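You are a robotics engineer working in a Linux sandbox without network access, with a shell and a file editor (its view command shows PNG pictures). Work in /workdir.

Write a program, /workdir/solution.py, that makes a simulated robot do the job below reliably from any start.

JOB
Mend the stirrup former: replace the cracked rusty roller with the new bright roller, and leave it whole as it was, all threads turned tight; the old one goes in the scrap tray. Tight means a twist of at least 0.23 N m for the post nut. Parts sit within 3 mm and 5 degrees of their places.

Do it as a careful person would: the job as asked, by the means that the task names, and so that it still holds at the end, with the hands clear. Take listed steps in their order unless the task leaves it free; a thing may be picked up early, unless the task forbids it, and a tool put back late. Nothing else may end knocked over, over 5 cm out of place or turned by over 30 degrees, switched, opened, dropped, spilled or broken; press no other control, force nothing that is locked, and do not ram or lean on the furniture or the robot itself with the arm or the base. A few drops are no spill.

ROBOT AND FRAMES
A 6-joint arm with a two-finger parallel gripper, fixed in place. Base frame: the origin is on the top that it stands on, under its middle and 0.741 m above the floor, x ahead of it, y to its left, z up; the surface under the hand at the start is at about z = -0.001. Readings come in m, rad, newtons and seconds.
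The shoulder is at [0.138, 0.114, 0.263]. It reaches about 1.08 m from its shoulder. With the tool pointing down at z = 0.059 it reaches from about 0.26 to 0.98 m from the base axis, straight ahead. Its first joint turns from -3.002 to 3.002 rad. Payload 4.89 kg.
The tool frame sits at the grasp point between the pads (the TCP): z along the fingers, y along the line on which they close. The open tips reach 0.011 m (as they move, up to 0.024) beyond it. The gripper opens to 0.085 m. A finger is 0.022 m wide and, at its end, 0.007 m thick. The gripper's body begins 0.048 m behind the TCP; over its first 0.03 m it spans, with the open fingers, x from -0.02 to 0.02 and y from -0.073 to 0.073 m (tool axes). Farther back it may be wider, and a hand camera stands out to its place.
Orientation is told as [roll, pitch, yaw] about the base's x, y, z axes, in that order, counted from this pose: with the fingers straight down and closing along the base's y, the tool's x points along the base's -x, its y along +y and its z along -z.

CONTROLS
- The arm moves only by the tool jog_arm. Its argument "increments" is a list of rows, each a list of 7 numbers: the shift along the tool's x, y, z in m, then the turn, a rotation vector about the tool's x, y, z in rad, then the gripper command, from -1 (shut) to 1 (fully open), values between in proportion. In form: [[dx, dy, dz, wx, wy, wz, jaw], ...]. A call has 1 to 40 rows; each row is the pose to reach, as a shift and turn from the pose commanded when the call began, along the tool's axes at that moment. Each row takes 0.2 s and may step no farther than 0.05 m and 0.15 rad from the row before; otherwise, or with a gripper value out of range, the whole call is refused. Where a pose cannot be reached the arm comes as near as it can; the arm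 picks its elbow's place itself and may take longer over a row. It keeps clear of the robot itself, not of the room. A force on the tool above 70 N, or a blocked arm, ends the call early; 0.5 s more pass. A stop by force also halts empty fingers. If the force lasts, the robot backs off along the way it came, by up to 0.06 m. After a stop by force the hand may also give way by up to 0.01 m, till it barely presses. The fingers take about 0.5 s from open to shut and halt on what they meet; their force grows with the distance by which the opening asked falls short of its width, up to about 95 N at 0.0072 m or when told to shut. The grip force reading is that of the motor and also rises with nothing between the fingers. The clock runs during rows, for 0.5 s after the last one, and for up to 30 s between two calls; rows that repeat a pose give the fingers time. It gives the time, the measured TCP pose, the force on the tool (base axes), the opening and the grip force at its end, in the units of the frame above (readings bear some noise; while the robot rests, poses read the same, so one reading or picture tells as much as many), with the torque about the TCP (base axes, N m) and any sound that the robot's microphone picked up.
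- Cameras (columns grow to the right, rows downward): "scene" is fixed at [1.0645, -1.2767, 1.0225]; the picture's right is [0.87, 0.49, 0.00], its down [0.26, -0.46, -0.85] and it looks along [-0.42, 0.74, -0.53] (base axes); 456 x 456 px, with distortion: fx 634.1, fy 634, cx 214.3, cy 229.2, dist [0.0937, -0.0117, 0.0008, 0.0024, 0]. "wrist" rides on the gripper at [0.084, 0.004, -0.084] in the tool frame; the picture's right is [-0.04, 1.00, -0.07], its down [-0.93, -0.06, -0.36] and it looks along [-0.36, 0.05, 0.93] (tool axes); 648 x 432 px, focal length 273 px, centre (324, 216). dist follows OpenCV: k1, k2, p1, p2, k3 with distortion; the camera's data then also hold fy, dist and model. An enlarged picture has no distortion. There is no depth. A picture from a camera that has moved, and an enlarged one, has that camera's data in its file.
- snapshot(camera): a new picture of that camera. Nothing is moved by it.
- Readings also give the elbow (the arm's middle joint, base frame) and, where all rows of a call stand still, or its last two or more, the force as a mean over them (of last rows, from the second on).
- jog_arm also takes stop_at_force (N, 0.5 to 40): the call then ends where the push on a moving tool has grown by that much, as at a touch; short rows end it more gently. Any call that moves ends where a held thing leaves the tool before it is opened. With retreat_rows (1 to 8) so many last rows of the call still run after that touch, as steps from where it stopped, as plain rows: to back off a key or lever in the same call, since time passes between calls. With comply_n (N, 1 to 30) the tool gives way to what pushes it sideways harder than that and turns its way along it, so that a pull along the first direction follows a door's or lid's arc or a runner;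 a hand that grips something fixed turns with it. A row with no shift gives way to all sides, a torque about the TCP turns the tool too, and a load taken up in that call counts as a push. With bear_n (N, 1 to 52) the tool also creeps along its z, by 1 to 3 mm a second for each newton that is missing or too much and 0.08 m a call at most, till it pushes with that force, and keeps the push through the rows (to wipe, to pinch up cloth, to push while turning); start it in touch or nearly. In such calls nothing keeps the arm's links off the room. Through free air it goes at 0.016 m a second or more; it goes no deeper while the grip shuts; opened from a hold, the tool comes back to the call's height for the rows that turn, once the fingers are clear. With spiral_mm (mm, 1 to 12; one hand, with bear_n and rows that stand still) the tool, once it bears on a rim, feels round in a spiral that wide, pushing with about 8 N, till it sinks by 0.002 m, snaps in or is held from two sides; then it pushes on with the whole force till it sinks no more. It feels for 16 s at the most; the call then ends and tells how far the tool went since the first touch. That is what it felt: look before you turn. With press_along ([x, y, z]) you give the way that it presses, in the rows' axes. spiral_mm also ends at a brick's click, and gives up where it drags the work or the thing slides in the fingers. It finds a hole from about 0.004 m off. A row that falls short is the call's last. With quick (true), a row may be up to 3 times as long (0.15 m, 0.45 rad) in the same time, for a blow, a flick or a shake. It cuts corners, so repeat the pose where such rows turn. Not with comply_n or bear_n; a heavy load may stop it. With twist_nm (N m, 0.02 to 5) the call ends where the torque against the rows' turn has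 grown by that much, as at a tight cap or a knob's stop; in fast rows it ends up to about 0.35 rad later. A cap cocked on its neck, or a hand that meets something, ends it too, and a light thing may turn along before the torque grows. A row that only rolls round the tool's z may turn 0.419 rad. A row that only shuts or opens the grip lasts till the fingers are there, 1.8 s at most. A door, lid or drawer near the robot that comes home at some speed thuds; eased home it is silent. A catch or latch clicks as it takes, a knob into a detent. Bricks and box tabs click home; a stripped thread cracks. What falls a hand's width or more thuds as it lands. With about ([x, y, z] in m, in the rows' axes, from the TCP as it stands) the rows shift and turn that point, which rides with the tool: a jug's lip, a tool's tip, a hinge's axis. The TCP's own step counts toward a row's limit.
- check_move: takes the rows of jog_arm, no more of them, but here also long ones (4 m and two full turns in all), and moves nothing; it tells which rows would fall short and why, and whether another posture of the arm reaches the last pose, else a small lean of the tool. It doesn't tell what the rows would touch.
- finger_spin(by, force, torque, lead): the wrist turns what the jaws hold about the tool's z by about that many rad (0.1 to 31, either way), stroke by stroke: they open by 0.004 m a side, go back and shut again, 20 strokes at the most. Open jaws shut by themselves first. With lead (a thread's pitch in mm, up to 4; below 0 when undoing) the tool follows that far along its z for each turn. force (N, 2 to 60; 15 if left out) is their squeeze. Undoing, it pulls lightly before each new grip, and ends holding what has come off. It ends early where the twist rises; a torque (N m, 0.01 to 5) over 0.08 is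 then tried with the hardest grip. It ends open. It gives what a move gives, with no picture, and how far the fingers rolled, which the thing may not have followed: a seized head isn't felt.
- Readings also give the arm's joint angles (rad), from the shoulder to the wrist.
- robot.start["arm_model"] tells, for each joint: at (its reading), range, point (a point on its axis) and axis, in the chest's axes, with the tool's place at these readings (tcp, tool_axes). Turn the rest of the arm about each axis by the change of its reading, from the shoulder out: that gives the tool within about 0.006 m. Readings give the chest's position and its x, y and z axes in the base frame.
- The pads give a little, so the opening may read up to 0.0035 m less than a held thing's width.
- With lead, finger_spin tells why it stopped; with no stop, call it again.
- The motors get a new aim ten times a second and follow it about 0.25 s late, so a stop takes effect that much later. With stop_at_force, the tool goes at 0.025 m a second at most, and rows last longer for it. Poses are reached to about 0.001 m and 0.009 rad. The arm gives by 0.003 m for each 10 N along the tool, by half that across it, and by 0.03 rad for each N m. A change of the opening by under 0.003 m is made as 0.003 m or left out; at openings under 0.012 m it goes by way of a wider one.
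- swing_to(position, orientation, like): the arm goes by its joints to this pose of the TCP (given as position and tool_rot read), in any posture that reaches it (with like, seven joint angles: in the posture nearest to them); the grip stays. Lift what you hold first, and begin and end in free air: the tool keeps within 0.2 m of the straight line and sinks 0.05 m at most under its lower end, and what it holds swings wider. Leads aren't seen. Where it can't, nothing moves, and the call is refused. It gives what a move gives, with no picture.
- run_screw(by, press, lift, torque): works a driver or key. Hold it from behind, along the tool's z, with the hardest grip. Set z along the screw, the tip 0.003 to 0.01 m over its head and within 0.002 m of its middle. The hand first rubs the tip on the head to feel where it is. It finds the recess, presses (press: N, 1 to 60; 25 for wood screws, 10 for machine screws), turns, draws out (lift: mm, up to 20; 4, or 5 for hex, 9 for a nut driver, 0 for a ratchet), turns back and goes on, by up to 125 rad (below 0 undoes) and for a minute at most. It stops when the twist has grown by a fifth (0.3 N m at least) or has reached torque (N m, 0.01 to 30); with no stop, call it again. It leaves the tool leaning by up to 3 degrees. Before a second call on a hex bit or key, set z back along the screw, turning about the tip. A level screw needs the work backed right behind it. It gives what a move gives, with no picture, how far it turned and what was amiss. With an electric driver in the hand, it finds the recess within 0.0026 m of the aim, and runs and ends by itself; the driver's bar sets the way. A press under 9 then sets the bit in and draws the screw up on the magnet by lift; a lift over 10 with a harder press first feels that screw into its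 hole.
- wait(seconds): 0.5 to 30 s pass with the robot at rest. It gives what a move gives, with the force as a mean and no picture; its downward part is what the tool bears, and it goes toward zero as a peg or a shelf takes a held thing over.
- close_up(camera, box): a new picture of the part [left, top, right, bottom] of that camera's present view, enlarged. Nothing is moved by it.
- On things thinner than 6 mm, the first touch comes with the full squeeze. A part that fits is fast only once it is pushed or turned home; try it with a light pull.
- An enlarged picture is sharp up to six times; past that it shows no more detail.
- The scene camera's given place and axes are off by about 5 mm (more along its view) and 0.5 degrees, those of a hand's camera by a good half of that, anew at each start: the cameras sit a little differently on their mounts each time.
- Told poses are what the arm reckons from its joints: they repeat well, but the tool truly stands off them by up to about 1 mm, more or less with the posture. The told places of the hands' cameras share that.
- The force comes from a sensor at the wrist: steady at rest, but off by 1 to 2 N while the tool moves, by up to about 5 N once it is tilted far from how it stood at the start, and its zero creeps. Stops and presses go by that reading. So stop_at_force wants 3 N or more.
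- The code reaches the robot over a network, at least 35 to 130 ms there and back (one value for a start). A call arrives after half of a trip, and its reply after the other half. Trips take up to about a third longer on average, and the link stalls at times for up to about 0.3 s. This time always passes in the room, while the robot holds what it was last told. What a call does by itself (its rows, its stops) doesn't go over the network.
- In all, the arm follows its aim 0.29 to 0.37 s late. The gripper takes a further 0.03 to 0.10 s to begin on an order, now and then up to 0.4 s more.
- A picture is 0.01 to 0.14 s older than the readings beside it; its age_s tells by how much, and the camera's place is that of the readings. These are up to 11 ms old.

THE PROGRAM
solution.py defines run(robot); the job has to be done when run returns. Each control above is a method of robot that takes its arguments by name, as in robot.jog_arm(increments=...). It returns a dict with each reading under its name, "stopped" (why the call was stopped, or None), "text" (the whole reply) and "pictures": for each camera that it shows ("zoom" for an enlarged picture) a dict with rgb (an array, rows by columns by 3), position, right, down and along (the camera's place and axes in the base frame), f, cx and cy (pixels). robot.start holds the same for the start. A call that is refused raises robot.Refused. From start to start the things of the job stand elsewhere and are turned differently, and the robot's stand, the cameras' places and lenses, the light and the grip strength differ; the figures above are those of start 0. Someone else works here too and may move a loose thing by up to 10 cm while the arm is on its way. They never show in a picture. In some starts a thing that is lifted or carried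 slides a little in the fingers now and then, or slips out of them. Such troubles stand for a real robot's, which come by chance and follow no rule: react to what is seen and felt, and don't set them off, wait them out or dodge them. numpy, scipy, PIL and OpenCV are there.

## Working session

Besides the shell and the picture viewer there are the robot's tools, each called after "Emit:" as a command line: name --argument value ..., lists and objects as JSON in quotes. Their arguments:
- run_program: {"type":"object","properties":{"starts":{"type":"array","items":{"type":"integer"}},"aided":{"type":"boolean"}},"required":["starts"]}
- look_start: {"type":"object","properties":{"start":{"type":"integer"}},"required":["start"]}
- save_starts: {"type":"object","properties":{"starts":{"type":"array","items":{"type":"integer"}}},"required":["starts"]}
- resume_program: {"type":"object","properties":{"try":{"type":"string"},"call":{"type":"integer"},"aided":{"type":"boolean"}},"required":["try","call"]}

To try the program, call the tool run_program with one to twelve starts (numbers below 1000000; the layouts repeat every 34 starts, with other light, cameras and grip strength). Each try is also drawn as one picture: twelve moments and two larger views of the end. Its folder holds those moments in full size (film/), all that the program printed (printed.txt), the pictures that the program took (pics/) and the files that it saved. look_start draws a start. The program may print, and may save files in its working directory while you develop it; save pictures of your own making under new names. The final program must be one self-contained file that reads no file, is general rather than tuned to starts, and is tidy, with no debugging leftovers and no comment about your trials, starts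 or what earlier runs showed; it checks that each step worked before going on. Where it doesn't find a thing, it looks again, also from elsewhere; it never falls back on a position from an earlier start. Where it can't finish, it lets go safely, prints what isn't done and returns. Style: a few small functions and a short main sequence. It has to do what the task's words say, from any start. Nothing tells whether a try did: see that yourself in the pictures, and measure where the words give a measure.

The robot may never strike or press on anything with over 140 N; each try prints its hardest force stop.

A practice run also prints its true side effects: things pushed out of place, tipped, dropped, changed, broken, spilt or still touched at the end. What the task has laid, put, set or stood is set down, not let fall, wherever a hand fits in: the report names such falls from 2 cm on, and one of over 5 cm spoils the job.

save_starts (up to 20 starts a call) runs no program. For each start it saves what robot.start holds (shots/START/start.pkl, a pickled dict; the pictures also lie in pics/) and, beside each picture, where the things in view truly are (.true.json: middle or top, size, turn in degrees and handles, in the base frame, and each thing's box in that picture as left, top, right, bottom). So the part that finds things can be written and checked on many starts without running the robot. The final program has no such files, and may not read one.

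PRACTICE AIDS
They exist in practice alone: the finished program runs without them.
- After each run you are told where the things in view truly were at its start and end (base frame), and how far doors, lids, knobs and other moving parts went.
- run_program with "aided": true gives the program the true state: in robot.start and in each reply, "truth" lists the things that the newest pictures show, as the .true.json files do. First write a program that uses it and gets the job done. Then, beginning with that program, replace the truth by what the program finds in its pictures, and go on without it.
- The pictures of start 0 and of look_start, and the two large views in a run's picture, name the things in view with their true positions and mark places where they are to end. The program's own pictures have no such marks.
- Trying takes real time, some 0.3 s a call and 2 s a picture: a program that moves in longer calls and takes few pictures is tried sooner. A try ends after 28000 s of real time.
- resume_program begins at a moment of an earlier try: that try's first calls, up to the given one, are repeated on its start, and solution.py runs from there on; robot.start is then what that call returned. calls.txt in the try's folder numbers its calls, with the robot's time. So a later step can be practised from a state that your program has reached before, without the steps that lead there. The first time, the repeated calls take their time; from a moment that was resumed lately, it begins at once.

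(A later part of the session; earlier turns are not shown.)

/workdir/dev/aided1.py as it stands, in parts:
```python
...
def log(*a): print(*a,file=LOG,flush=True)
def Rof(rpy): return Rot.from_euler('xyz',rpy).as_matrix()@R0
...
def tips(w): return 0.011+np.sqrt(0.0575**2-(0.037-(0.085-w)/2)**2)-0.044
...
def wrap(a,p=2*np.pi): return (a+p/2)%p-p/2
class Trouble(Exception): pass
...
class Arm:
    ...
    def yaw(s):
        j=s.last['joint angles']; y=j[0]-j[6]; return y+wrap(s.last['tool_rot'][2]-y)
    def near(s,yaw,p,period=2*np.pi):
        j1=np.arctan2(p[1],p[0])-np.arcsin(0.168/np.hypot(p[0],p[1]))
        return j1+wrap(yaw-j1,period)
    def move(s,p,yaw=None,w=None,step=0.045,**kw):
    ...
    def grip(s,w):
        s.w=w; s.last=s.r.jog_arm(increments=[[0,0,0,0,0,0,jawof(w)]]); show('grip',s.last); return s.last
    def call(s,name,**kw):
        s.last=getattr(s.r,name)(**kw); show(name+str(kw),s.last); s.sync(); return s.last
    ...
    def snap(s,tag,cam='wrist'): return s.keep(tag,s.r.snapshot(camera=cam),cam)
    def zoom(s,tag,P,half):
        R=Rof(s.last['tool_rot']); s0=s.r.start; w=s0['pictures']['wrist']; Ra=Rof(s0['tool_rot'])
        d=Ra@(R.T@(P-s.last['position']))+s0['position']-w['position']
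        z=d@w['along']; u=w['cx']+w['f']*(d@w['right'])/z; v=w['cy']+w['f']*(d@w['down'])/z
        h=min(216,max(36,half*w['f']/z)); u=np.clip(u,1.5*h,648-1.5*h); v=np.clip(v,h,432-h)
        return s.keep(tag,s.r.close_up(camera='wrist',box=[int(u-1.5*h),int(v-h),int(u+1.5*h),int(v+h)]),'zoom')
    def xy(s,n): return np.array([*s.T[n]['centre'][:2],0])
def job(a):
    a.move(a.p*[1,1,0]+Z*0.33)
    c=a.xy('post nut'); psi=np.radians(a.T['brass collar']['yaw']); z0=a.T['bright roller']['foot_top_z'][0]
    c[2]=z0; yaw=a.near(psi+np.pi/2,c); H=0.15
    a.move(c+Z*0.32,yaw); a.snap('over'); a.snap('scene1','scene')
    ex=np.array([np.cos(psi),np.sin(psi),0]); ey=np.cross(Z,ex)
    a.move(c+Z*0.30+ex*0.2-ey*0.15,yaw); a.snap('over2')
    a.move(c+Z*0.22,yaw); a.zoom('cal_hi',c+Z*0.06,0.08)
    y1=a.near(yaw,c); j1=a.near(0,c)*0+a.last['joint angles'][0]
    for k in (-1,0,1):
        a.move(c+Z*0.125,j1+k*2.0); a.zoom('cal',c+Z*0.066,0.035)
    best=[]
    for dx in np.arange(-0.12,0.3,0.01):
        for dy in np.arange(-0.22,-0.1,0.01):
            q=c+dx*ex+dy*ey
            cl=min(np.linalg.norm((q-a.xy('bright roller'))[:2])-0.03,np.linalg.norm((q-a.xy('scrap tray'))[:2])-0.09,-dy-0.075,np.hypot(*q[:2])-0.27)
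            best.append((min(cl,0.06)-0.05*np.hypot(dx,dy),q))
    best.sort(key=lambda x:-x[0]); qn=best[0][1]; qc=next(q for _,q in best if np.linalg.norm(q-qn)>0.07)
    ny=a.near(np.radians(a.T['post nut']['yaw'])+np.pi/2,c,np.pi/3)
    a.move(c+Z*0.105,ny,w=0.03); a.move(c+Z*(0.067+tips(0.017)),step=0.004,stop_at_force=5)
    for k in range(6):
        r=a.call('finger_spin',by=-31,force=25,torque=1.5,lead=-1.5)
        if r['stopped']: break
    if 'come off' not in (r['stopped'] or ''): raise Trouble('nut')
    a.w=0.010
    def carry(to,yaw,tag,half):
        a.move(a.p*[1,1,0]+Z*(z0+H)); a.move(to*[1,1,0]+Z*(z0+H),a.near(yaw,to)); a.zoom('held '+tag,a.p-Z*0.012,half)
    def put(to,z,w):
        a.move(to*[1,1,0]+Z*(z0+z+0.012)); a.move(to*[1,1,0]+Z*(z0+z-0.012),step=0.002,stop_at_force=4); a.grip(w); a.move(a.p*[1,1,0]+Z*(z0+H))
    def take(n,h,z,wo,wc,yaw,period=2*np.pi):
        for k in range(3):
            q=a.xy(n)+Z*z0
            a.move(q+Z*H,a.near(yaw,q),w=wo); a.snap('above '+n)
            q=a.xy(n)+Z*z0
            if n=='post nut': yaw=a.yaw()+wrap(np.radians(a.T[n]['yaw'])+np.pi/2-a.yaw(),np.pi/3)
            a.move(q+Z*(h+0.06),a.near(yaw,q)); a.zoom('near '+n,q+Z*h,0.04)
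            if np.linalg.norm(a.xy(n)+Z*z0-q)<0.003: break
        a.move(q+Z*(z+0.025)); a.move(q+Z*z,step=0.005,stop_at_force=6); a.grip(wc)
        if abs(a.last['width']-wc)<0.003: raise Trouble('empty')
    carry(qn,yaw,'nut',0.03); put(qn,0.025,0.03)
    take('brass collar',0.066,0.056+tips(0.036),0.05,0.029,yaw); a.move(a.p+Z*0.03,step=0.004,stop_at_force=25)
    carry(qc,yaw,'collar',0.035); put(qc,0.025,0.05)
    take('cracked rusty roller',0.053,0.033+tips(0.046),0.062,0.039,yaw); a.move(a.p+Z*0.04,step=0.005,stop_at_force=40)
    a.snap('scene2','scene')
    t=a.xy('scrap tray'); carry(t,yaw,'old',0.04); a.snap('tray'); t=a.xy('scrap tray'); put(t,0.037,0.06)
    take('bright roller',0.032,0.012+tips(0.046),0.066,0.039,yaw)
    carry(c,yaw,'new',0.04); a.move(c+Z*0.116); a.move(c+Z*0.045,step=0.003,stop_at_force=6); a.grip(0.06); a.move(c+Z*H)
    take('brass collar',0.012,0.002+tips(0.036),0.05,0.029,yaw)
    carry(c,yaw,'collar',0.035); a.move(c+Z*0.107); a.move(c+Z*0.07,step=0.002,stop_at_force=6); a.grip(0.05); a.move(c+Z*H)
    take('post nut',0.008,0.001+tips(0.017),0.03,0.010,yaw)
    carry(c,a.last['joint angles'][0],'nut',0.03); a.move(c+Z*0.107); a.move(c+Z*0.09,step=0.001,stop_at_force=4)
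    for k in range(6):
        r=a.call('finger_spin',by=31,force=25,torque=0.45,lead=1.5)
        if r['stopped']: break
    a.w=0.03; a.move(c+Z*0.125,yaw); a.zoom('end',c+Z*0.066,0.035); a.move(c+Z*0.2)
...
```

```bash
cd /workdir; python3 - <<'E'
s=open('dev/aided1.py').read()
head=s[:s.index('def job(a):')]
body='''
def job(a):
    a.move(a.p*[1,1,0]+Z*0.33)
    c=a.xy('post nut'); psi=np.radians(a.T['brass collar']['yaw']); z0=a.T['bright roller']['foot_top_z'][0]
    c[2]=z0; yaw=a.near(psi+np.pi/2,c); H=0.15
    a.move(c+Z*0.32,yaw); a.snap('over'); a.snap('scene1','scene')
    ex=np.array([np.cos(psi),np.sin(psi),0]); ey=np.cross(Z,ex)
    a.move(c+Z*0.30+ex*0.2-ey*0.15,yaw); a.snap('over2')
    a.move(c+Z*0.22,yaw); a.zoom('cal_hi',c+Z*0.06,0.08)
    j1=a.last['joint angles'][0]
    for k in (-1,0,1):
        a.move(c+Z*0.125,j1+k*2.0); a.zoom('cal',c+Z*0.066,0.035)
    best=[]
    for dx in np.arange(-0.12,0.3,0.01):
        for dy in np.arange(-0.22,-0.1,0.01):
            q=c+dx*ex+dy*ey
            cl=min(np.linalg.norm((q-a.xy('bright roller'))[:2])-0.03,np.linalg.norm((q-a.xy('scrap tray'))[:2])-0.09,-dy-0.075,np.hypot(*q[:2])-0.27)
            best.append((min(cl,0.06)-0.05*np.hypot(dx,dy),q))
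    best.sort(key=lambda x:-x[0]); qn=best[0][1]; qc=next(q for _,q in best if np.linalg.norm(q-qn)>0.07)
    ny=a.near(np.radians(a.T['post nut']['yaw'])+np.pi/2,c,np.pi/3)
    a.move(c+Z*0.105,ny,w=0.03); a.move(c+Z*(0.067+tips(0.017)),step=0.004,stop_at_force=5)
    for k in range(6):
        r=a.call('finger_spin',by=-31,force=25,torque=1.5,lead=-1.5)
        if r['stopped']: break
    if 'come off' not in (r['stopped'] or ''): raise Trouble('nut '+str(r['stopped']))
    a.w=0.0
    G={'post nut':(0.008,0.017,0.001),'brass collar':(0.012,0.036,0.002),'cracked rusty roller':(0.032,0.046,0.012),'bright roller':(0.032,0.046,0.012)}
    def take(n):
        h,d,up=G[n]; y=yaw
        for k in range(3):
            q=a.xy(n)+Z*(a.T[n]['centre'][2]-h/2)
            a.move(a.p*[1,1,0]+Z*(z0+H)); a.move(q*[1,1,0]+Z*(z0+H),a.near(y,q),w=d+0.016); a.snap('above '+n)
            q2=a.xy(n)+Z*(a.T[n]['centre'][2]-h/2)
            if np.linalg.norm(q2-q)>0.003: log('EVENT moved',n,q,q2); q=q2
            if n=='post nut': y=a.yaw()+wrap(np.radians(a.T[n]['yaw'])+np.pi/2-a.yaw(),np.pi/3)
            a.move(q+Z*(h+0.06),a.near(y,q)); a.zoom('near '+n,q+Z*h,0.04)
            q2=a.xy(n)+Z*(a.T[n]['centre'][2]-h/2)
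            if np.linalg.norm(q2-q)<0.003: break
            log('EVENT moved late',n,q,q2)
        if 10<a.T[n]['tilt']<170: log('EVENT giveup'); raise SystemExit
        z=up+tips(d)
        a.move(q+Z*(z+0.025)); a.move(q+Z*z,step=0.005,stop_at_force=6); a.grip(0.0)
        if a.last['width']<d-0.003: log('EVENT empty',n); raise Trouble('empty')
    def transfer(n,to,zb,held=False,release=True):
        h,d,up=G[n]; z=up+tips(d)
        for k in range(5):
            try:
                if not held: take(n)
                held=False; t0=a.last['time_s']; p0=a.p.copy(); phase='lift'
                a.move(a.p*[1,1,0]+Z*(z0+0.084+z),step=0.008); phase='carry'
                q=to()
                a.move(q*[1,1,0]+Z*(z0+0.084+z),a.near(yaw,q),step=0.02); a.zoom('held '+n,a.p-Z*0.012,0.04); phase='put'
                if np.linalg.norm(to()-q)>0.005: log('EVENT target moved',q,to()); q=to(); a.move(q*[1,1,0]+Z*(z0+0.084+z),step=0.02)
                log('EVENT held',n,np.round(Rof(a.last['tool_rot']).T@(a.T[n]['centre']-np.array(a.last['position']))-Z*(z-h/2),4),a.T[n]['tilt'])
                if zb<0.01: a.move(q*[1,1,0]+Z*(z0+zb+z+0.02),step=0.015)
                a.move(q*[1,1,0]+Z*(z0+zb+z-0.008),step=0.003,stop_at_force=5)
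                if release: a.grip(d+0.014)
                return
            except Trouble as e:
                t1=a.last['time_s']; p1=np.array(a.last['position']); b=a.T[n]['centre']
                a.move(a.p*[1,1,0]+Z*(z0+0.2),w=0.085); a.snap('trouble '+n); a.snap('trouble scene','scene')
                log('EVENT lost',n,phase,'dt %.1f'%(t1-t0),'dz %.3f'%(p1[2]-p0[2]),'dxy %.3f'%np.linalg.norm((p1-p0)[:2]),'now',np.round(a.T[n]['centre']-p1*[1,1,0]-Z*z0,3),'tilt',a.T[n]['tilt'],str(e)[:40])
    transfer('post nut',lambda:qn,0,held=True)
    transfer('brass collar',lambda:qc,0)
    transfer('cracked rusty roller',lambda:a.xy('scrap tray'),0.004)
    transfer('bright roller',lambda:c,0.021)
    transfer('brass collar',lambda:c,0.054)
    transfer('post nut',lambda:c,0.074,release=False)
def run(robot):
    a=Arm(robot)
    try: job(a)
    except SystemExit: pass
    except Trouble as e: log('EVENT',e)
    finally: pickle.dump(DATA,open('data.pkl','wb'))
'''
open('dev/aided2.py','w').write(head+body)
E
cp dev/aided2.py solution.py
```

```text
(no output)
```

Emit:
run_program --starts '[1,2,4,5,6,7,8,10,11,14]' --aided true

```text
start 1: the program ran to its end; ended at 338 s after 106 calls; force stops 0; side effects: mend nut is still touched; picture: runs/010_start1/film.png
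truly, at the start (base frame, m): bright roller middle [0.564, -0.189, 0.014], turned 57.0 degrees; brass collar middle [0.439, -0.054, 0.058], turned -40.0 degrees; post nut middle [0.439, -0.054, 0.068], turned -40.0 degrees; cracked rusty roller middle [0.439, -0.054, 0.035], turned -40.0 degrees; mend tray top [0.515, -0.334, 0.002], turned -48.0 degrees; stirrup former lever middle [0.384, 0.022, 0.017], turned to 0.0 degrees (shut 0.0, open 100.0); leaflet middle [0.773, 0.028, 0.13], turned -47.0 degrees
truly, at the end (base frame, m): bright roller middle [0.44, -0.054, 0.035], turned 57.0 degrees; brass collar middle [0.44, -0.054, 0.058], turned -31.0 degrees; post nut middle [0.439, -0.054, 0.077], turned 20.0 degrees; cracked rusty roller middle [0.516, -0.333, 0.018], turned -40.0 degrees; mend tray top [0.515, -0.334, 0.002], turned -48.0 degrees; stirrup former lever middle [0.384, 0.022, 0.017], turned to 0.0 degrees (shut 0.0, open 100.0); scrap tray middle [0.515, -0.334, 0.015], turned -48.0 degrees; leaflet middle [0.773, 0.028, 0.13], turned -47.0 degrees; combination spanner middle [0.737, -0.189, 0.016], turned -62.0 degrees
truly, parts that move: stirrup former lever turns from 0 (shut) to 100 (open) degrees: 0 at the start, 0 to 0 on the way, 0 at the end

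start 2: the program ran to its end; ended at 308 s after 91 calls; force stops 0; side effects: mend nut is still touched; picture: runs/010_start2/film.png
truly, at the start (base frame, m): bright roller middle [0.498, -0.204, 0.014], turned 130.0 degrees; brass collar middle [0.418, -0.053, 0.058], turned -43.0 degrees; post nut middle [0.418, -0.053, 0.068], turned -43.0 degrees; cracked rusty roller middle [0.418, -0.053, 0.035], turned -43.0 degrees; mend tray top [0.56, -0.375, 0.002], turned -34.0 degrees; leaflet middle [0.76, 0.091, 0.13], turned -45.0 degrees; combination spanner middle [0.676, -0.187, 0.016], turned -43.0 degrees; stirrup former lever middle [0.367, 0.026, 0.017], turned to 0.0 degrees (shut 0.0, open 100.0); scrap tray middle [0.56, -0.375, 0.015], turned -34.0 degrees
truly, at the end (base frame, m): bright roller middle [0.418, -0.053, 0.035], turned 139.0 degrees; brass collar middle [0.418, -0.053, 0.058], turned -43.0 degrees; post nut middle [0.418, -0.053, 0.077], turned -42.0 degrees; cracked rusty roller middle [0.56, -0.376, 0.018], turned -43.0 degrees; mend tray top [0.56, -0.375, 0.002], turned -34.0 degrees; stirrup former lever middle [0.367, 0.026, 0.017], turned to 0.0 degrees (shut 0.0, open 100.0); combination spanner middle [0.676, -0.187, 0.016], turned -43.0 degrees; leaflet middle [0.76, 0.091, 0.13], turned -45.0 degrees; scrap tray middle [0.56, -0.375, 0.015], turned -34.0 degrees
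truly, parts that move: stirrup former lever turns from 0 (shut) to 100 (open) degrees: 0 at the start, 0 to 0 on the way, 0 at the end

start 4: the program ran to its end; ended at 303 s after 91 calls; force stops 0; side effects: mend nut is still touched; picture: runs/010_start4/film.png
truly, at the start (base frame, m): bright roller middle [0.357, -0.296, 0.012], turned 133.0 degrees; brass collar middle [0.361, -0.128, 0.057], turned -43.0 degrees; post nut middle [0.361, -0.128, 0.067], turned -43.0 degrees; cracked rusty roller middle [0.361, -0.128, 0.034], turned -43.0 degrees; mend tray top [0.464, -0.413, 0.0], turned -179.0 degrees; scrap tray middle [0.464, -0.413, 0.014], turned -179.0 degrees; combination spanner middle [0.591, -0.229, 0.015], turned -28.0 degrees; stirrup former lever middle [0.31, -0.05, 0.016], turned to 0.0 degrees (shut 0.0, open 100.0); leaflet middle [0.608, -0.01, 0.129], turned -43.0 degrees
truly, at the end (base frame, m): bright roller middle [0.361, -0.128, 0.034], turned 131.0 degrees; brass collar middle [0.361, -0.128, 0.057], turned -46.0 degrees; post nut middle [0.361, -0.128, 0.076], turned 77.0 degrees; cracked rusty roller middle [0.463, -0.412, 0.016], turned -43.0 degrees; mend tray top [0.464, -0.413, 0.0], turned -179.0 degrees; stirrup former lever middle [0.31, -0.05, 0.016], turned to 0.0 degrees (shut 0.0, open 100.0); leaflet middle [0.608, -0.01, 0.129], turned -43.0 degrees; combination spanner middle [0.591, -0.229, 0.015], turned -28.0 degrees; scrap tray middle [0.464, -0.413, 0.014], turned -179.0 degrees
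truly, parts that move: stirrup former lever turns from 0 (shut) to 100 (open) degrees: 0 at the start, 0 to 0 on the way, 0 at the end

start 5: the program ran to its end; ended at 336 s after 106 calls; force stops 0; side effects: mend nut is still touched; picture: runs/010_start5/film.png
truly, at the start (base frame, m): bright roller middle [0.366, -0.353, 0.01], turned 81.0 degrees; brass collar middle [0.346, -0.587, 0.054], turned 96.0 degrees; post nut middle [0.346, -0.587, 0.064], turned 96.0 degrees; cracked rusty roller middle [0.346, -0.587, 0.032], turned 96.0 degrees; mend tray top [0.501, -0.349, -0.002], turned 107.0 degrees; scrap tray middle [0.501, -0.349, 0.012], turned 107.0 degrees; stirrup former lever middle [0.332, -0.68, 0.013], turned to 0.0 degrees (shut 0.0, open 100.0); combination spanner middle [0.228, -0.293, 0.013], turned 79.0 degrees; leaflet middle [0.018, -0.614, 0.127], turned 90.0 degrees
truly, at the end (base frame, m): bright roller middle [0.346, -0.587, 0.032], turned 84.0 degrees; brass collar middle [0.346, -0.588, 0.054], turned 95.0 degrees; post nut middle [0.346, -0.587, 0.073], turned -24.0 degrees; cracked rusty roller middle [0.5, -0.349, 0.014], turned 96.0 degrees; mend tray top [0.501, -0.349, -0.002], turned 107.0 degrees; stirrup former lever middle [0.332, -0.68, 0.013], turned to 0.0 degrees (shut 0.0, open 100.0); scrap tray middle [0.501, -0.349, 0.012], turned 107.0 degrees; leaflet middle [0.018, -0.614, 0.127], turned 90.0 degrees; combination spanner middle [0.228, -0.293, 0.013], turned 79.0 degrees
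truly, parts that move: stirrup former lever turns from 0 (shut) to 100 (open) degrees: 0 at the start, 0 to 0 on the way, 0 at the end

start 6: the program ran to its end; ended at 325 s after 91 calls; force stops 0; side effects: mend nut is still touched; picture: runs/010_start6/film.png
truly, at the start (base frame, m): bright roller middle [0.276, -0.348, 0.008], turned 40.0 degrees; brass collar middle [0.314, -0.204, 0.052], turned -52.0 degrees; post nut middle [0.314, -0.204, 0.062], turned -52.0 degrees; cracked rusty roller middle [0.314, -0.204, 0.029], turned -52.0 degrees; mend tray top [0.472, -0.495, -0.004], turned -65.0 degrees; scrap tray middle [0.472, -0.495, 0.009], turned -65.0 degrees; combination spanner middle [0.567, -0.377, 0.011], turned -42.0 degrees; stirrup former lever middle [0.276, -0.118, 0.011], turned to 0.0 degrees (shut 0.0, open 100.0); leaflet middle [0.593, -0.086, 0.125], turned -67.0 degrees
truly, at the end (base frame, m): bright roller middle [0.314, -0.204, 0.029], turned 41.0 degrees; brass collar middle [0.314, -0.204, 0.052], turned -52.0 degrees; post nut middle [0.314, -0.204, 0.071], turned 68.0 degrees; cracked rusty roller middle [0.473, -0.495, 0.012], turned -52.0 degrees; mend tray top [0.472, -0.495, -0.004], turned -65.0 degrees; stirrup former lever middle [0.276, -0.118, 0.011], turned to 0.0 degrees (shut 0.0, open 100.0); leaflet middle [0.593, -0.086, 0.125], turned -67.0 degrees; combination spanner middle [0.567, -0.377, 0.011], turned -42.0 degrees; scrap tray middle [0.472, -0.495, 0.009], turned -65.0 degrees
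truly, parts that move: stirrup former lever turns from 0 (shut) to 100 (open) degrees: 0 at the start, 0 to 0 on the way, 0 at the end

start 7: the program ran to its end; ended at 337 s after 107 calls; force stops 1, the hardest at 70 N; side effects: mend nut is still touched; picture: runs/010_start7/film.png
truly, at the start (base frame, m): bright roller middle [0.504, -0.191, 0.009], turned 149.0 degrees; brass collar middle [0.421, -0.029, 0.054], turned -48.0 degrees; post nut middle [0.421, -0.029, 0.063], turned -48.0 degrees; cracked rusty roller middle [0.421, -0.029, 0.031], turned -48.0 degrees; mend tray top [0.609, -0.29, -0.003], turned -45.0 degrees; stirrup former lever middle [0.377, 0.054, 0.013], turned to 0.0 degrees (shut 0.0, open 100.0); leaflet middle [0.793, -0.012, 0.126], turned -32.0 degrees
truly, at the end (base frame, m): bright roller middle [0.421, -0.029, 0.031], turned 149.0 degrees; brass collar middle [0.421, -0.03, 0.054], turned -48.0 degrees; post nut middle [0.421, -0.03, 0.074], turned 12.0 degrees; cracked rusty roller middle [0.609, -0.291, 0.013], turned -48.0 degrees; mend tray top [0.609, -0.29, -0.003], turned -45.0 degrees; stirrup former lever middle [0.377, 0.054, 0.013], turned to 0.0 degrees (shut 0.0, open 100.0); combination spanner middle [0.647, -0.17, 0.012], turned -17.0 degrees; scrap tray middle [0.609, -0.29, 0.011], turned -45.0 degrees; leaflet middle [0.793, -0.012, 0.126], turned -32.0 degrees
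truly, parts that move: stirrup former lever turns from 0 (shut) to 100 (open) degrees: 0 at the start, 0 to 0 on the way, 0 at the end

start 8: the program ran to its end; ended at 79 s after 17 calls; force stops 0; side effects: none; picture: runs/010_start8/film.png
truly, at the start (base frame, m): bright roller middle [0.403, -0.288, 0.013], turned 131.0 degrees; brass collar middle [0.343, -0.076, 0.057], turned -49.0 degrees; post nut middle [0.343, -0.076, 0.067], turned -49.0 degrees; cracked rusty roller middle [0.343, -0.076, 0.034], turned -49.0 degrees; mend tray top [0.528, -0.339, 0.001], turned -49.0 degrees; leaflet middle [0.675, -0.014, 0.13], turned -37.0 degrees; combination spanner middle [0.587, -0.234, 0.016], turned -48.0 degrees; stirrup former lever middle [0.3, 0.008, 0.016], turned to 0.0 degrees (shut 0.0, open 100.0); scrap tray middle [0.528, -0.339, 0.014], turned -49.0 degrees
truly, at the end (base frame, m): bright roller middle [0.403, -0.288, 0.013], turned 131.0 degrees; brass collar middle [0.343, -0.076, 0.057], turned -49.0 degrees; post nut middle [0.343, -0.076, 0.067], turned -49.0 degrees; cracked rusty roller middle [0.343, -0.076, 0.034], turned -49.0 degrees; mend tray top [0.528, -0.339, 0.001], turned -49.0 degrees; stirrup former lever middle [0.3, 0.008, 0.016], turned to 0.0 degrees (shut 0.0, open 100.0); combination spanner middle [0.587, -0.234, 0.016], turned -48.0 degrees; leaflet middle [0.675, -0.014, 0.13], turned -37.0 degrees; scrap tray middle [0.528, -0.339, 0.014], turned -49.0 degrees
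truly, parts that move: stirrup former lever turns from 0 (shut) to 100 (open) degrees: 0 at the start, 0 to 0 on the way, 0 at the end

start 10: the program ran to its end; ended at 319 s after 91 calls; force stops 0; side effects: mend nut is still touched; picture: runs/010_start10/film.png
truly, at the start (base frame, m): bright roller middle [0.419, -0.27, 0.014], turned 35.0 degrees; brass collar middle [0.402, -0.078, 0.058], turned -40.0 degrees; post nut middle [0.402, -0.078, 0.068], turned -40.0 degrees; cracked rusty roller middle [0.402, -0.078, 0.035], turned -40.0 degrees; mend tray top [0.541, -0.354, 0.002], turned -73.0 degrees; leaflet middle [0.64, 0.039, 0.131], turned -39.0 degrees; combination spanner middle [0.668, -0.195, 0.017], turned -39.0 degrees; stirrup former lever middle [0.346, -0.003, 0.017], turned to 0.0 degrees (shut 0.0, open 100.0)
truly, at the end (base frame, m): bright roller middle [0.401, -0.078, 0.035], turned 35.0 degrees; brass collar middle [0.402, -0.078, 0.058], turned -46.0 degrees; post nut middle [0.402, -0.078, 0.077], turned 20.0 degrees; cracked rusty roller middle [0.541, -0.354, 0.018], turned -35.0 degrees; mend tray top [0.541, -0.354, 0.002], turned -73.0 degrees; stirrup former lever middle [0.346, -0.003, 0.017], turned to 0.0 degrees (shut 0.0, open 100.0); leaflet middle [0.64, 0.039, 0.131], turned -39.0 degrees; combination spanner middle [0.668, -0.195, 0.017], turned -39.0 degrees; scrap tray middle [0.541, -0.354, 0.015], turned -73.0 degrees
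truly, parts that move: stirrup former lever turns from 0 (shut) to 100 (open) degrees: 0 at the start, 0 to 0 on the way, 0 at the end

start 11: the program ran to its end; ended at 331 s after 103 calls; force stops 0; side effects: mend nut is still touched; picture: runs/010_start11/film.png
truly, at the start (base frame, m): bright roller middle [0.485, -0.48, 0.008], turned 14.0 degrees; brass collar middle [0.313, -0.61, 0.052], turned 91.0 degrees; post nut middle [0.313, -0.61, 0.062], turned 91.0 degrees; cracked rusty roller middle [0.313, -0.61, 0.029], turned 91.0 degrees; mend tray top [0.363, -0.291, -0.004], turned 100.0 degrees; scrap tray middle [0.363, -0.291, 0.009], turned 100.0 degrees; combination spanner middle [0.216, -0.328, 0.01], turned 79.0 degrees; leaflet middle [0.022, -0.553, 0.124], turned 78.0 degrees
truly, at the end (base frame, m): bright roller middle [0.313, -0.61, 0.029], turned 14.0 degrees; brass collar middle [0.313, -0.61, 0.052], turned 91.0 degrees; post nut middle [0.313, -0.61, 0.071], turned -29.0 degrees; cracked rusty roller middle [0.363, -0.291, 0.012], turned 91.0 degrees; mend tray top [0.363, -0.291, -0.004], turned 100.0 degrees; stirrup former lever middle [0.292, -0.701, 0.011], turned to 0.0 degrees (shut 0.0, open 100.0); leaflet middle [0.022, -0.553, 0.124], turned 78.0 degrees; combination spanner middle [0.216, -0.328, 0.01], turned 79.0 degrees; scrap tray middle [0.363, -0.291, 0.009], turned 100.0 degrees
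truly, parts that move: stirrup former lever turns from 0 (shut) to 100 (open) degrees: 0 at the start, 0 to 0 on the way, 0 at the end

start 14: the program ran to its end; ended at 322 s after 91 calls; force stops 0; side effects: mend nut is still touched; picture: runs/010_start14/film.png
truly, at the start (base frame, m): bright roller middle [0.146, 0.611, 0.012], turned 1.0 degrees; brass collar middle [0.287, 0.596, 0.056], turned -91.0 degrees; post nut middle [0.287, 0.596, 0.066], turned -91.0 degrees; cracked rusty roller middle [0.287, 0.596, 0.034], turned -91.0 degrees; mend tray top [0.235, 0.381, 0.0], turned -150.0 degrees
truly, at the end (base frame, m): bright roller middle [0.287, 0.597, 0.034], turned 1.0 degrees; brass collar middle [0.287, 0.596, 0.056], turned -91.0 degrees; post nut middle [0.287, 0.596, 0.075], turned -151.0 degrees; cracked rusty roller middle [0.235, 0.382, 0.016], turned -84.0 degrees; mend tray top [0.235, 0.381, 0.0], turned -150.0 degrees; stirrup former lever middle [0.31, 0.687, 0.015], turned to 0.0 degrees (shut 0.0, open 100.0); scrap tray middle [0.235, 0.381, 0.014], turned -150.0 degrees; combination spanner middle [0.37, 0.334, 0.015], turned -88.0 degrees; leaflet middle [0.54, 0.42, 0.129], turned -94.0 degrees
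truly, parts that move: stirrup former lever turns from 0 (shut) to 100 (open) degrees: 0 at the start, 0 to 0 on the way, 0 at the end
```

```bash
cd /workdir; N=$(ls runs | tail -1 | cut -c1-3); for d in runs/${N}_*; do echo == $d; grep EVENT $d/log.txt | grep -v 'EVENT held' | cut -c7-200; grep 'EVENT held' $d/log.txt | sed -E 's/EVENT held [a-z ]*//' | tr -s ' ' | tr '\n' ' '; echo; done
```

```text
== runs/010_start1
lost brass collar put dt 6.0 dz -0.033 dxy 0.161 now [ 0.002 -0.001  0.006] tilt 0 stopped in row 5: the held thing left th
[ 0.0008 0.0003 -0.001 ] 1 [-0.0007 0.0001 0.0005] 0 [ 0.0003 -0. -0.0006] 0 [-0.0001 0.0002 -0.0007] 0 [-0.0004 -0.0005 0.0004] 0 [ 0.0002 -0.0003 -0.0002] 0 [ 0.0003 -0.0002 -0.0003] 0 
== runs/010_start10
[-0.0003 0.0006 -0.0006] 1 [-0.0006 0.0004 -0.0004] 0 [-0.0001 0.0007 -0.0001] 0 [0.0003 0.0005 0.0004] 0 [0.0004 0.0008 0.001 ] 0 [-0.0001 0.0006 -0.0022] 0 
== runs/010_start11
lost brass collar lift dt 1.6 dz 0.038 dxy 0.000 now [-0.    -0.     0.006] tilt 0 stopped in row 6: the held thing left th
[ 0.0003 0.0001 -0.0027] 1 [0.0004 0.0006 0.0004] 0 [ 0.0001 -0.0001 -0.0003] 0 [ 0.0007 -0.0002 0. ] 0 [-0.0009 0.0005 0.0005] 0 [-0.0008 -0.0003 0.0005] 0 
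== runs/010_start14
[ 0.0016 -0.0001 -0.0017] 1 [ 0. -0.0003 -0.0008] 0 [ 0.0004 -0.0002 0.0016] 0 [ 0.0006 0.0001 -0.0001] 1 [-0.0012 -0. -0.0003] 0 [ 0.0003 -0.0002 0.0007] 0 
== runs/010_start2
[0.0009 0.0001 0.0002] 1 [-0.0002 0.0005 0.0004] 0 [ 0.0006 0.0005 -0.0007] 0 [-0.0007 -0.0003 0. ] 0 [ 0.0001 -0.0003 0.0009] 0 [ 0.0004 -0.0002 -0.0004] 0 
== runs/010_start4
[ 0.0001 0.0001 -0.0003] 2 [0. 0.0011 0.0004] 1 [0.0003 0.0005 0.0005] 0 [-0.0006 0.0006 0.0004] 0 [ 0.0019 0.0004 -0.0015] 1 [-0.0001 0.0012 0.0001] 0 
== runs/010_start5
lost bright roller put dt 10.0 dz 0.045 dxy 0.235 now [-0.001  0.     0.038] tilt 0 stopped in row 15: the held thing left t
[-0. -0.0002 -0. ] 1 [-0.0005 0.0002 0.0001] 0 [ 0.0002 -0. 0.0008] 0 [-0.0006 0.0004 0.0005] 0 [ 0.0001 0.0002 -0.0001] 0 [-0.0002 0.0002 0.0002] 0 [0.0002 0.0003 0.0003] 0 
== runs/010_start6
[-0.0006 0.0004 0.0007] 1 [ 0.0001 0.0003 -0.0004] 0 [-0.0006 0. 0. ] 0 [-0.0005 -0. 0.0012] 0 [-0.0002 -0.0001 -0.0006] 0 [ 0.0002 0.0001 -0.0002] 0 
== runs/010_start7
lost post nut put dt 8.2 dz -0.081 dxy 0.140 now [0.    0.001 0.004] tilt 0 stopped in row 10: the force on the tool
[-0.0007 0.0006 -0.0015] 0 [ 0.0002 -0. -0.0009] 0 [0.0003 0.0006 0.002 ] 0 [0.0001 0.0008 0.0004] 0 [-0.0003 -0.0004 -0.0006] 1 [ 0.0013 -0. -0.0003] 0 [-0.0006 -0.0008 0.0001] 0 
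== runs/010_start8
nut it turns too hard, or the strokes slip, at about 0.70 N m
```

```bash
cd /workdir; tail -n 9 runs/010_start8/log.txt | cut -c1-260; echo; grep -B14 -A1 'EVENT lost' runs/010_start7/log.txt | grep -v PIC| cut -c1-300; grep -h 'PIC held post nut' runs/010_start7/log.txt | cut -c1-90; echo; for d in runs/010_*; do echo $d $(grep -m1 -A2 finger_spin $d/log.txt | grep -E 'rolled|strokes' | tr -d '\n|' ) $(grep '^grip' $d/log.txt | sed -E 's/.* g ([0-9.]+).*/\1/' | awk '$1>5' | tr '\n' ' '); done; grep -c . runs/010_start8/calls.txt
```

```text
   PIC cal [('post nut', [0.343, -0.076, 0.067], -49.0, 0), ('brass collar', [0.343, -0.076, 0.057], -49.0, 0), ('cracked rusty roller', [0.343, -0.076, 0.034], -49.0, 0), ('bright roller', [0.403, -0.288, 0.013], 131.0, 0), ('scrap tray', [0.528, -0.339, 0.01
move [ 0.343 -0.076  0.122] 1.265 t 21.0 p [0.3435, -0.0759, 0.1221] r [0.004, 0.0, 1.265] F [0.0, 0.3, 0.5] T [-0.08, 0.0, 0.01] w 0.0853 g 0.1 
   PIC cal [('post nut', [0.343, -0.076, 0.067], -49.0, 0), ('brass collar', [0.343, -0.076, 0.057], -49.0, 0), ('cracked rusty roller', [0.343, -0.076, 0.034], -49.0, 0), ('bright roller', [0.403, -0.288, 0.013], 131.0, 0), ('scrap tray', [0.528, -0.339, 0.01
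move [ 0.343 -0.076  0.102] -0.332 t 24.2 p [0.3435, -0.0761, 0.1024] r [-0.002, 0.0, -0.33] F [0.2, 0.1, 0.6] T [-0.05, 0.05, 0.02] w 0.03 g 0.0 
move [ 0.343  -0.076   0.0884] -0.330 t 25.8 p [0.3428, -0.0759, 0.0885] r [-0.002, 0.0, -0.328] F [0.0, 0.6, 0.4] T [-0.1, 0.02, 0.03] w 0.03 g 0.0 
finger_spin{'by': -31, 'force': 25, 'torque': 1.5, 'lead': -1.5} t 78.9 p [0.3424, -0.0756, 0.0901] r [0.011, -0.001, -0.058] F [0.1, 0.3, 0.0] T [-0.05, 0.04, 0.01] w 0.0269 g 0.0 it turns too hard, or the strokes slip, at about 0.70 N m
     | fingers rolled: -5.969
     | strokes: 7
EVENT nut it turns too hard, or the strokes slip, at about 0.70 N m

finger_spin{'by': -31, 'force': 25, 'torque': 1.5, 'lead': -1.5} t 214.3 p [0.421, -0.0297, 0.0983] r [0.004, 0.004, 2.137] F [0.1, 0.4, 0.2] T [-0.06, 0.03, -0.03] w 0.0167 g 66.2 it has come off its thread and is still held
     | fingers rolled: -9.425
     | strokes: 4
move [ 0.421  -0.0297  0.1024] 2.137 t 215.2 p [0.4209, -0.0296, 0.1023] r [0.004, 0.004, 2.137] F [0.2, 0.7, 0.2] T [-0.12, 0.03, -0.03] w 0.0167 g 67.0 
move [ 0.317  -0.1227  0.1024] 0.733 t 218.1 p [0.3169, -0.1229, 0.1019] r [0.002, 0.002, 0.737] F [-0.2, 0.5, 0.4] T [-0.09, -0.01, -0.02] w 0.0167 g 66.8 
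EVENT held post nut [-0.0007  0.0006 -0.0015] 0
move [ 0.317  -0.1227  0.0384] 0.737 t 219.9 p [0.3169, -0.123, 0.0387] r [0.0, 0.0, 0.738] F [0.4, 0.4, 0.3] T [-0.08, 0.07, 0.0] w 0.0167 g 66.4 
move [ 0.317  -0.1227  0.0104] 0.738 t 222.5 p [0.3169, -0.1227, 0.0176] r [0.0, 0.0, 0.738] F [0.1, -0.1, 0.9] T [-0.02, 0.0, -0.01] w 0.0167 g 66.6 stopped in row 10: the force on the tool passed its limit at 70 N (the readings are from after the stop); the commanded pose is now the measured one
     | stops so far: 1, the hardest at 70 N
move [ 0.3169 -0.1227  0.193 ] 0.738 t 224.0 p [0.3168, -0.122, 0.1928] r [-0.005, 0.0, 0.738] F [0.4, 0.1, -0.2] T [-0.03, 0.06, -0.01] w 0.0853 g 0.0 
     | stops so far: 1, the hardest at 70 N
EVENT lost post nut put dt 8.2 dz -0.081 dxy 0.140 now [0.    0.001 0.004] tilt 0 stopped in row 10: the force on the tool
move [ 0.3169 -0.1226  0.143 ] 0.738 t 225.3 p [0.317, -0.1225, 0.143] r [0.0, 0.0, 0.739] F [0.1, 0.3, 0.2] T [-0.06, 0.02, -0.02] w 0.0853 g 0.1 
   PIC held post nut [('post nut', [0.317, -0.122, 0.082], 12.0, 0), ('brass collar', [0.4
   PIC held post nut [('post nut', [0.317, -0.123, 0.082], 12.0, 0), ('brass collar', [0.4
   PIC held post nut [('post nut', [0.422, -0.029, 0.081], 12.0, 0), ('brass collar', [0.4

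runs/010_start1 fingers rolled: -14.835 strokes: 6 81.0 80.0 79.8 80.3 80.5 80.7
runs/010_start10 fingers rolled: -14.835 strokes: 6 94.0 92.1 94.3 94.0 94.7
runs/010_start11 fingers rolled: -14.835 strokes: 6 48.2 48.2 48.6 48.7 48.6 49.1
runs/010_start14 fingers rolled: -15.184 strokes: 6 75.5 74.8 74.1 75.1 75.3
runs/010_start2 fingers rolled: -14.835 strokes: 6 63.7 63.9 64.9 63.9 64.7
runs/010_start4 fingers rolled: -15.708 strokes: 6 94.3 93.1 91.8 94.6 94.9
runs/010_start5 fingers rolled: -14.835 strokes: 6 35.6 35.8 35.1 35.6 35.6 35.7
runs/010_start6 fingers rolled: -15.533 strokes: 6 53.5 53.4 53.4 53.9 53.9
runs/010_start7 fingers rolled: -15.01 strokes: 6 66.7 66.3 66.2 66.0 66.6 66.9
runs/010_start8 finger_spin{'by': -31, 'force': 25, 'torque': 1.5, 'lead': -1.5} t 78.9 p [0.3424, -0.0756, 0.0901] r [0.011, -0.001, -0.058] F [0.1, 0.3, 0.0] T [-0.05, 0.04, 0.01] w 0.0269 g 0.0 it turns too hard, or the strokes slip, at about 0.70 N m fingers rolled: -5.969 strokes: 7
17
```

```bash
cd /workdir; cat dev/head.py > solution.py; cat >> solution.py <<'E'
def run(robot):
    a=Arm(robot)
    a.grip(-1,3)
    for k in range(10):
        a.last=robot.jog_arm(increments=[[0,0,0,0,0,-0.02,-1],[0,0,0,0,0,-0.04,-1]]+[[0,0,0,0,0,-0.04,-1]]*2)
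        r=a.last; print(r['tool_rot'][2],r['torque'][2],r['ft_force'],r['width'],r['finger_force'],[t['yaw'] for t in robot.snapshot(camera='wrist')['truth'] if t['name']=='post nut'])
E
tail -3 runs/010_start8/calls.txt
```

```text
15 24.2 s jog_arm
16 25.8 s jog_arm
17 78.9 s finger_spin
```

Emit:
resume_program --try "010_start8" --call 16 --aided true

```text
start 8: the program ran to its end; ended at 44 s after 21 calls; force stops 0; side effects: mend nut is still touched; picture: runs/011_start8/film.png
truly, at the start (base frame, m): bright roller middle [0.403, -0.288, 0.013], turned 131.0 degrees; brass collar middle [0.343, -0.076, 0.057], turned -49.0 degrees; post nut middle [0.343, -0.076, 0.067], turned -49.0 degrees; cracked rusty roller middle [0.343, -0.076, 0.034], turned -49.0 degrees; mend tray top [0.528, -0.339, 0.001], turned -49.0 degrees; leaflet middle [0.675, -0.014, 0.13], turned -37.0 degrees; combination spanner middle [0.587, -0.234, 0.016], turned -48.0 degrees; stirrup former lever middle [0.3, 0.008, 0.016], turned to 0.0 degrees (shut 0.0, open 100.0); scrap tray middle [0.528, -0.339, 0.014], turned -49.0 degrees
truly, at the end (base frame, m): bright roller middle [0.403, -0.288, 0.013], turned 131.0 degrees; brass collar middle [0.343, -0.076, 0.057], turned -49.0 degrees; post nut middle [0.343, -0.076, 0.067], turned -49.0 degrees; cracked rusty roller middle [0.343, -0.076, 0.034], turned -49.0 degrees; mend tray top [0.528, -0.339, 0.001], turned -49.0 degrees; stirrup former lever middle [0.3, 0.008, 0.016], turned to 0.0 degrees (shut 0.0, open 100.0); combination spanner middle [0.587, -0.234, 0.016], turned -48.0 degrees; leaflet middle [0.675, -0.014, 0.13], turned -37.0 degrees; scrap tray middle [0.528,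 -0.339, 0.014], turned -49.0 degrees
truly, parts that move: stirrup former lever turns from 0 (shut) to 100 (open) degrees: 0 at the start, 0 to 0 on the way, 0 at the end
grip t 27.3 p [0.3429, -0.0753, 0.0887] r [0.0, 0.0, -0.326] F [1.2, 3.0, 0.3] T [-0.17, -0.03, 0.16] w 0.0168 g 29.8 None
     | mean force: [0.87, 2.47, 1.5]
-0.305 -0.41 [1.6, 3.0, 0.6] 0.0172 29.5 [-49.0]
-0.269 -0.44 [0.8, 4.3, 2.6] 0.0176 30.0 [-49.0]
-0.231 -0.45 [3.8, 1.6, 0.4] 0.0176 29.9 [-49.0]
-0.185 -0.39 [3.9, 2.0, 0.4] 0.0181 30.3 [-49.0]
-0.147 -0.52 [3.8, 4.5, 0.5] 0.0185 29.6 [-49.0]
-0.107 -0.41 [3.3, 5.2, 1.4] 0.0189 30.3 [-49.0]
-0.066 -0.48 [3.7, 5.2, 0.5] 0.0189 29.9 [-49.0]
-0.026 -0.46 [4.1, 4.5, 0.4] 0.0191 29.5 [-49.0]
0.016 -0.42 [3.2, 5.0, 1.1] 0.0191 29.7 [-49.0]
0.056 -0.42 [1.8, 3.2, 0.2] 0.0191 29.9 [-49.0]
```

```bash
cd /workdir; python3 - <<'E'
s=open('dev/aided1.py').read()
head=s[:s.index('def job(a):')]
body='''
def job(a):
    a.move(a.p*[1,1,0]+Z*0.33)
    c=a.xy('post nut'); psi=np.radians(a.T['brass collar']['yaw']); z0=a.T['bright roller']['foot_top_z'][0]
    c[2]=z0; yaw=a.near(psi+np.pi/2,c); H=0.15
    a.move(c+Z*0.32,yaw); a.snap('over'); a.snap('scene1','scene')
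    ex=np.array([np.cos(psi),np.sin(psi),0]); ey=np.cross(Z,ex)
    a.move(c+Z*0.30+ex*0.2-ey*0.05,yaw); a.snap('over2')
    sp=a.xy('combination spanner')+Z*z0; sy=np.radians(a.T['combination spanner']['yaw']); u=np.array([np.cos(sy),np.sin(sy),0])
    a.move(sp+Z*0.15,a.near(sy+np.pi/2,sp)); a.zoom('spanner',sp+Z*0.02,0.09); a.zoom('ring',sp-u*0.092+Z*0.02,0.03); a.zoom('jaw',sp+u*0.092+Z*0.02,0.03)
    b=a.xy('bright roller')+Z*z0
    a.move(b+Z*0.15,a.near(yaw,b)); a.snap('above bright roller'); a.move(b+Z*0.092); a.zoom('near bright roller',b+Z*0.032,0.04); a.move(b+Z*0.2)
    a.move(c+Z*0.22,yaw); a.zoom('cal_hi',c+Z*0.06,0.08)
    j1=a.last['joint angles'][0]
    for k in (-1,0,1):
        a.move(c+Z*0.125,j1+k*2.0); a.zoom('cal',c+Z*0.066,0.035)
    ny=a.near(np.radians(a.T['post nut']['yaw'])+np.pi/2,c,np.pi/3)
    a.move(c+Z*0.105,ny,w=0.03); a.move(c+Z*(0.067+tips(0.017)),step=0.004,stop_at_force=5)
    a.grip(0); T=[]
    for k in range(24):
        r=a.r.jog_arm(increments=[[0,0,0,0,0,-0.012,-1]]*2); T.append(-r['torque'][2])
    a.last=r; a.snap('turned')
    log('EVENT grip',r['finger_force'],'w',r['width'],'turned',a.T['post nut']['yaw']-a.T['brass collar']['yaw'],T)
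def run(robot):
    a=Arm(robot)
    try: job(a)
    except Trouble as e: log('EVENT',e)
    finally: pickle.dump(DATA,open('data.pkl','wb'))
'''
open('dev/aided3.py','w').write(head+body)
E
cp dev/aided3.py solution.py
```

```text
(no output)
```

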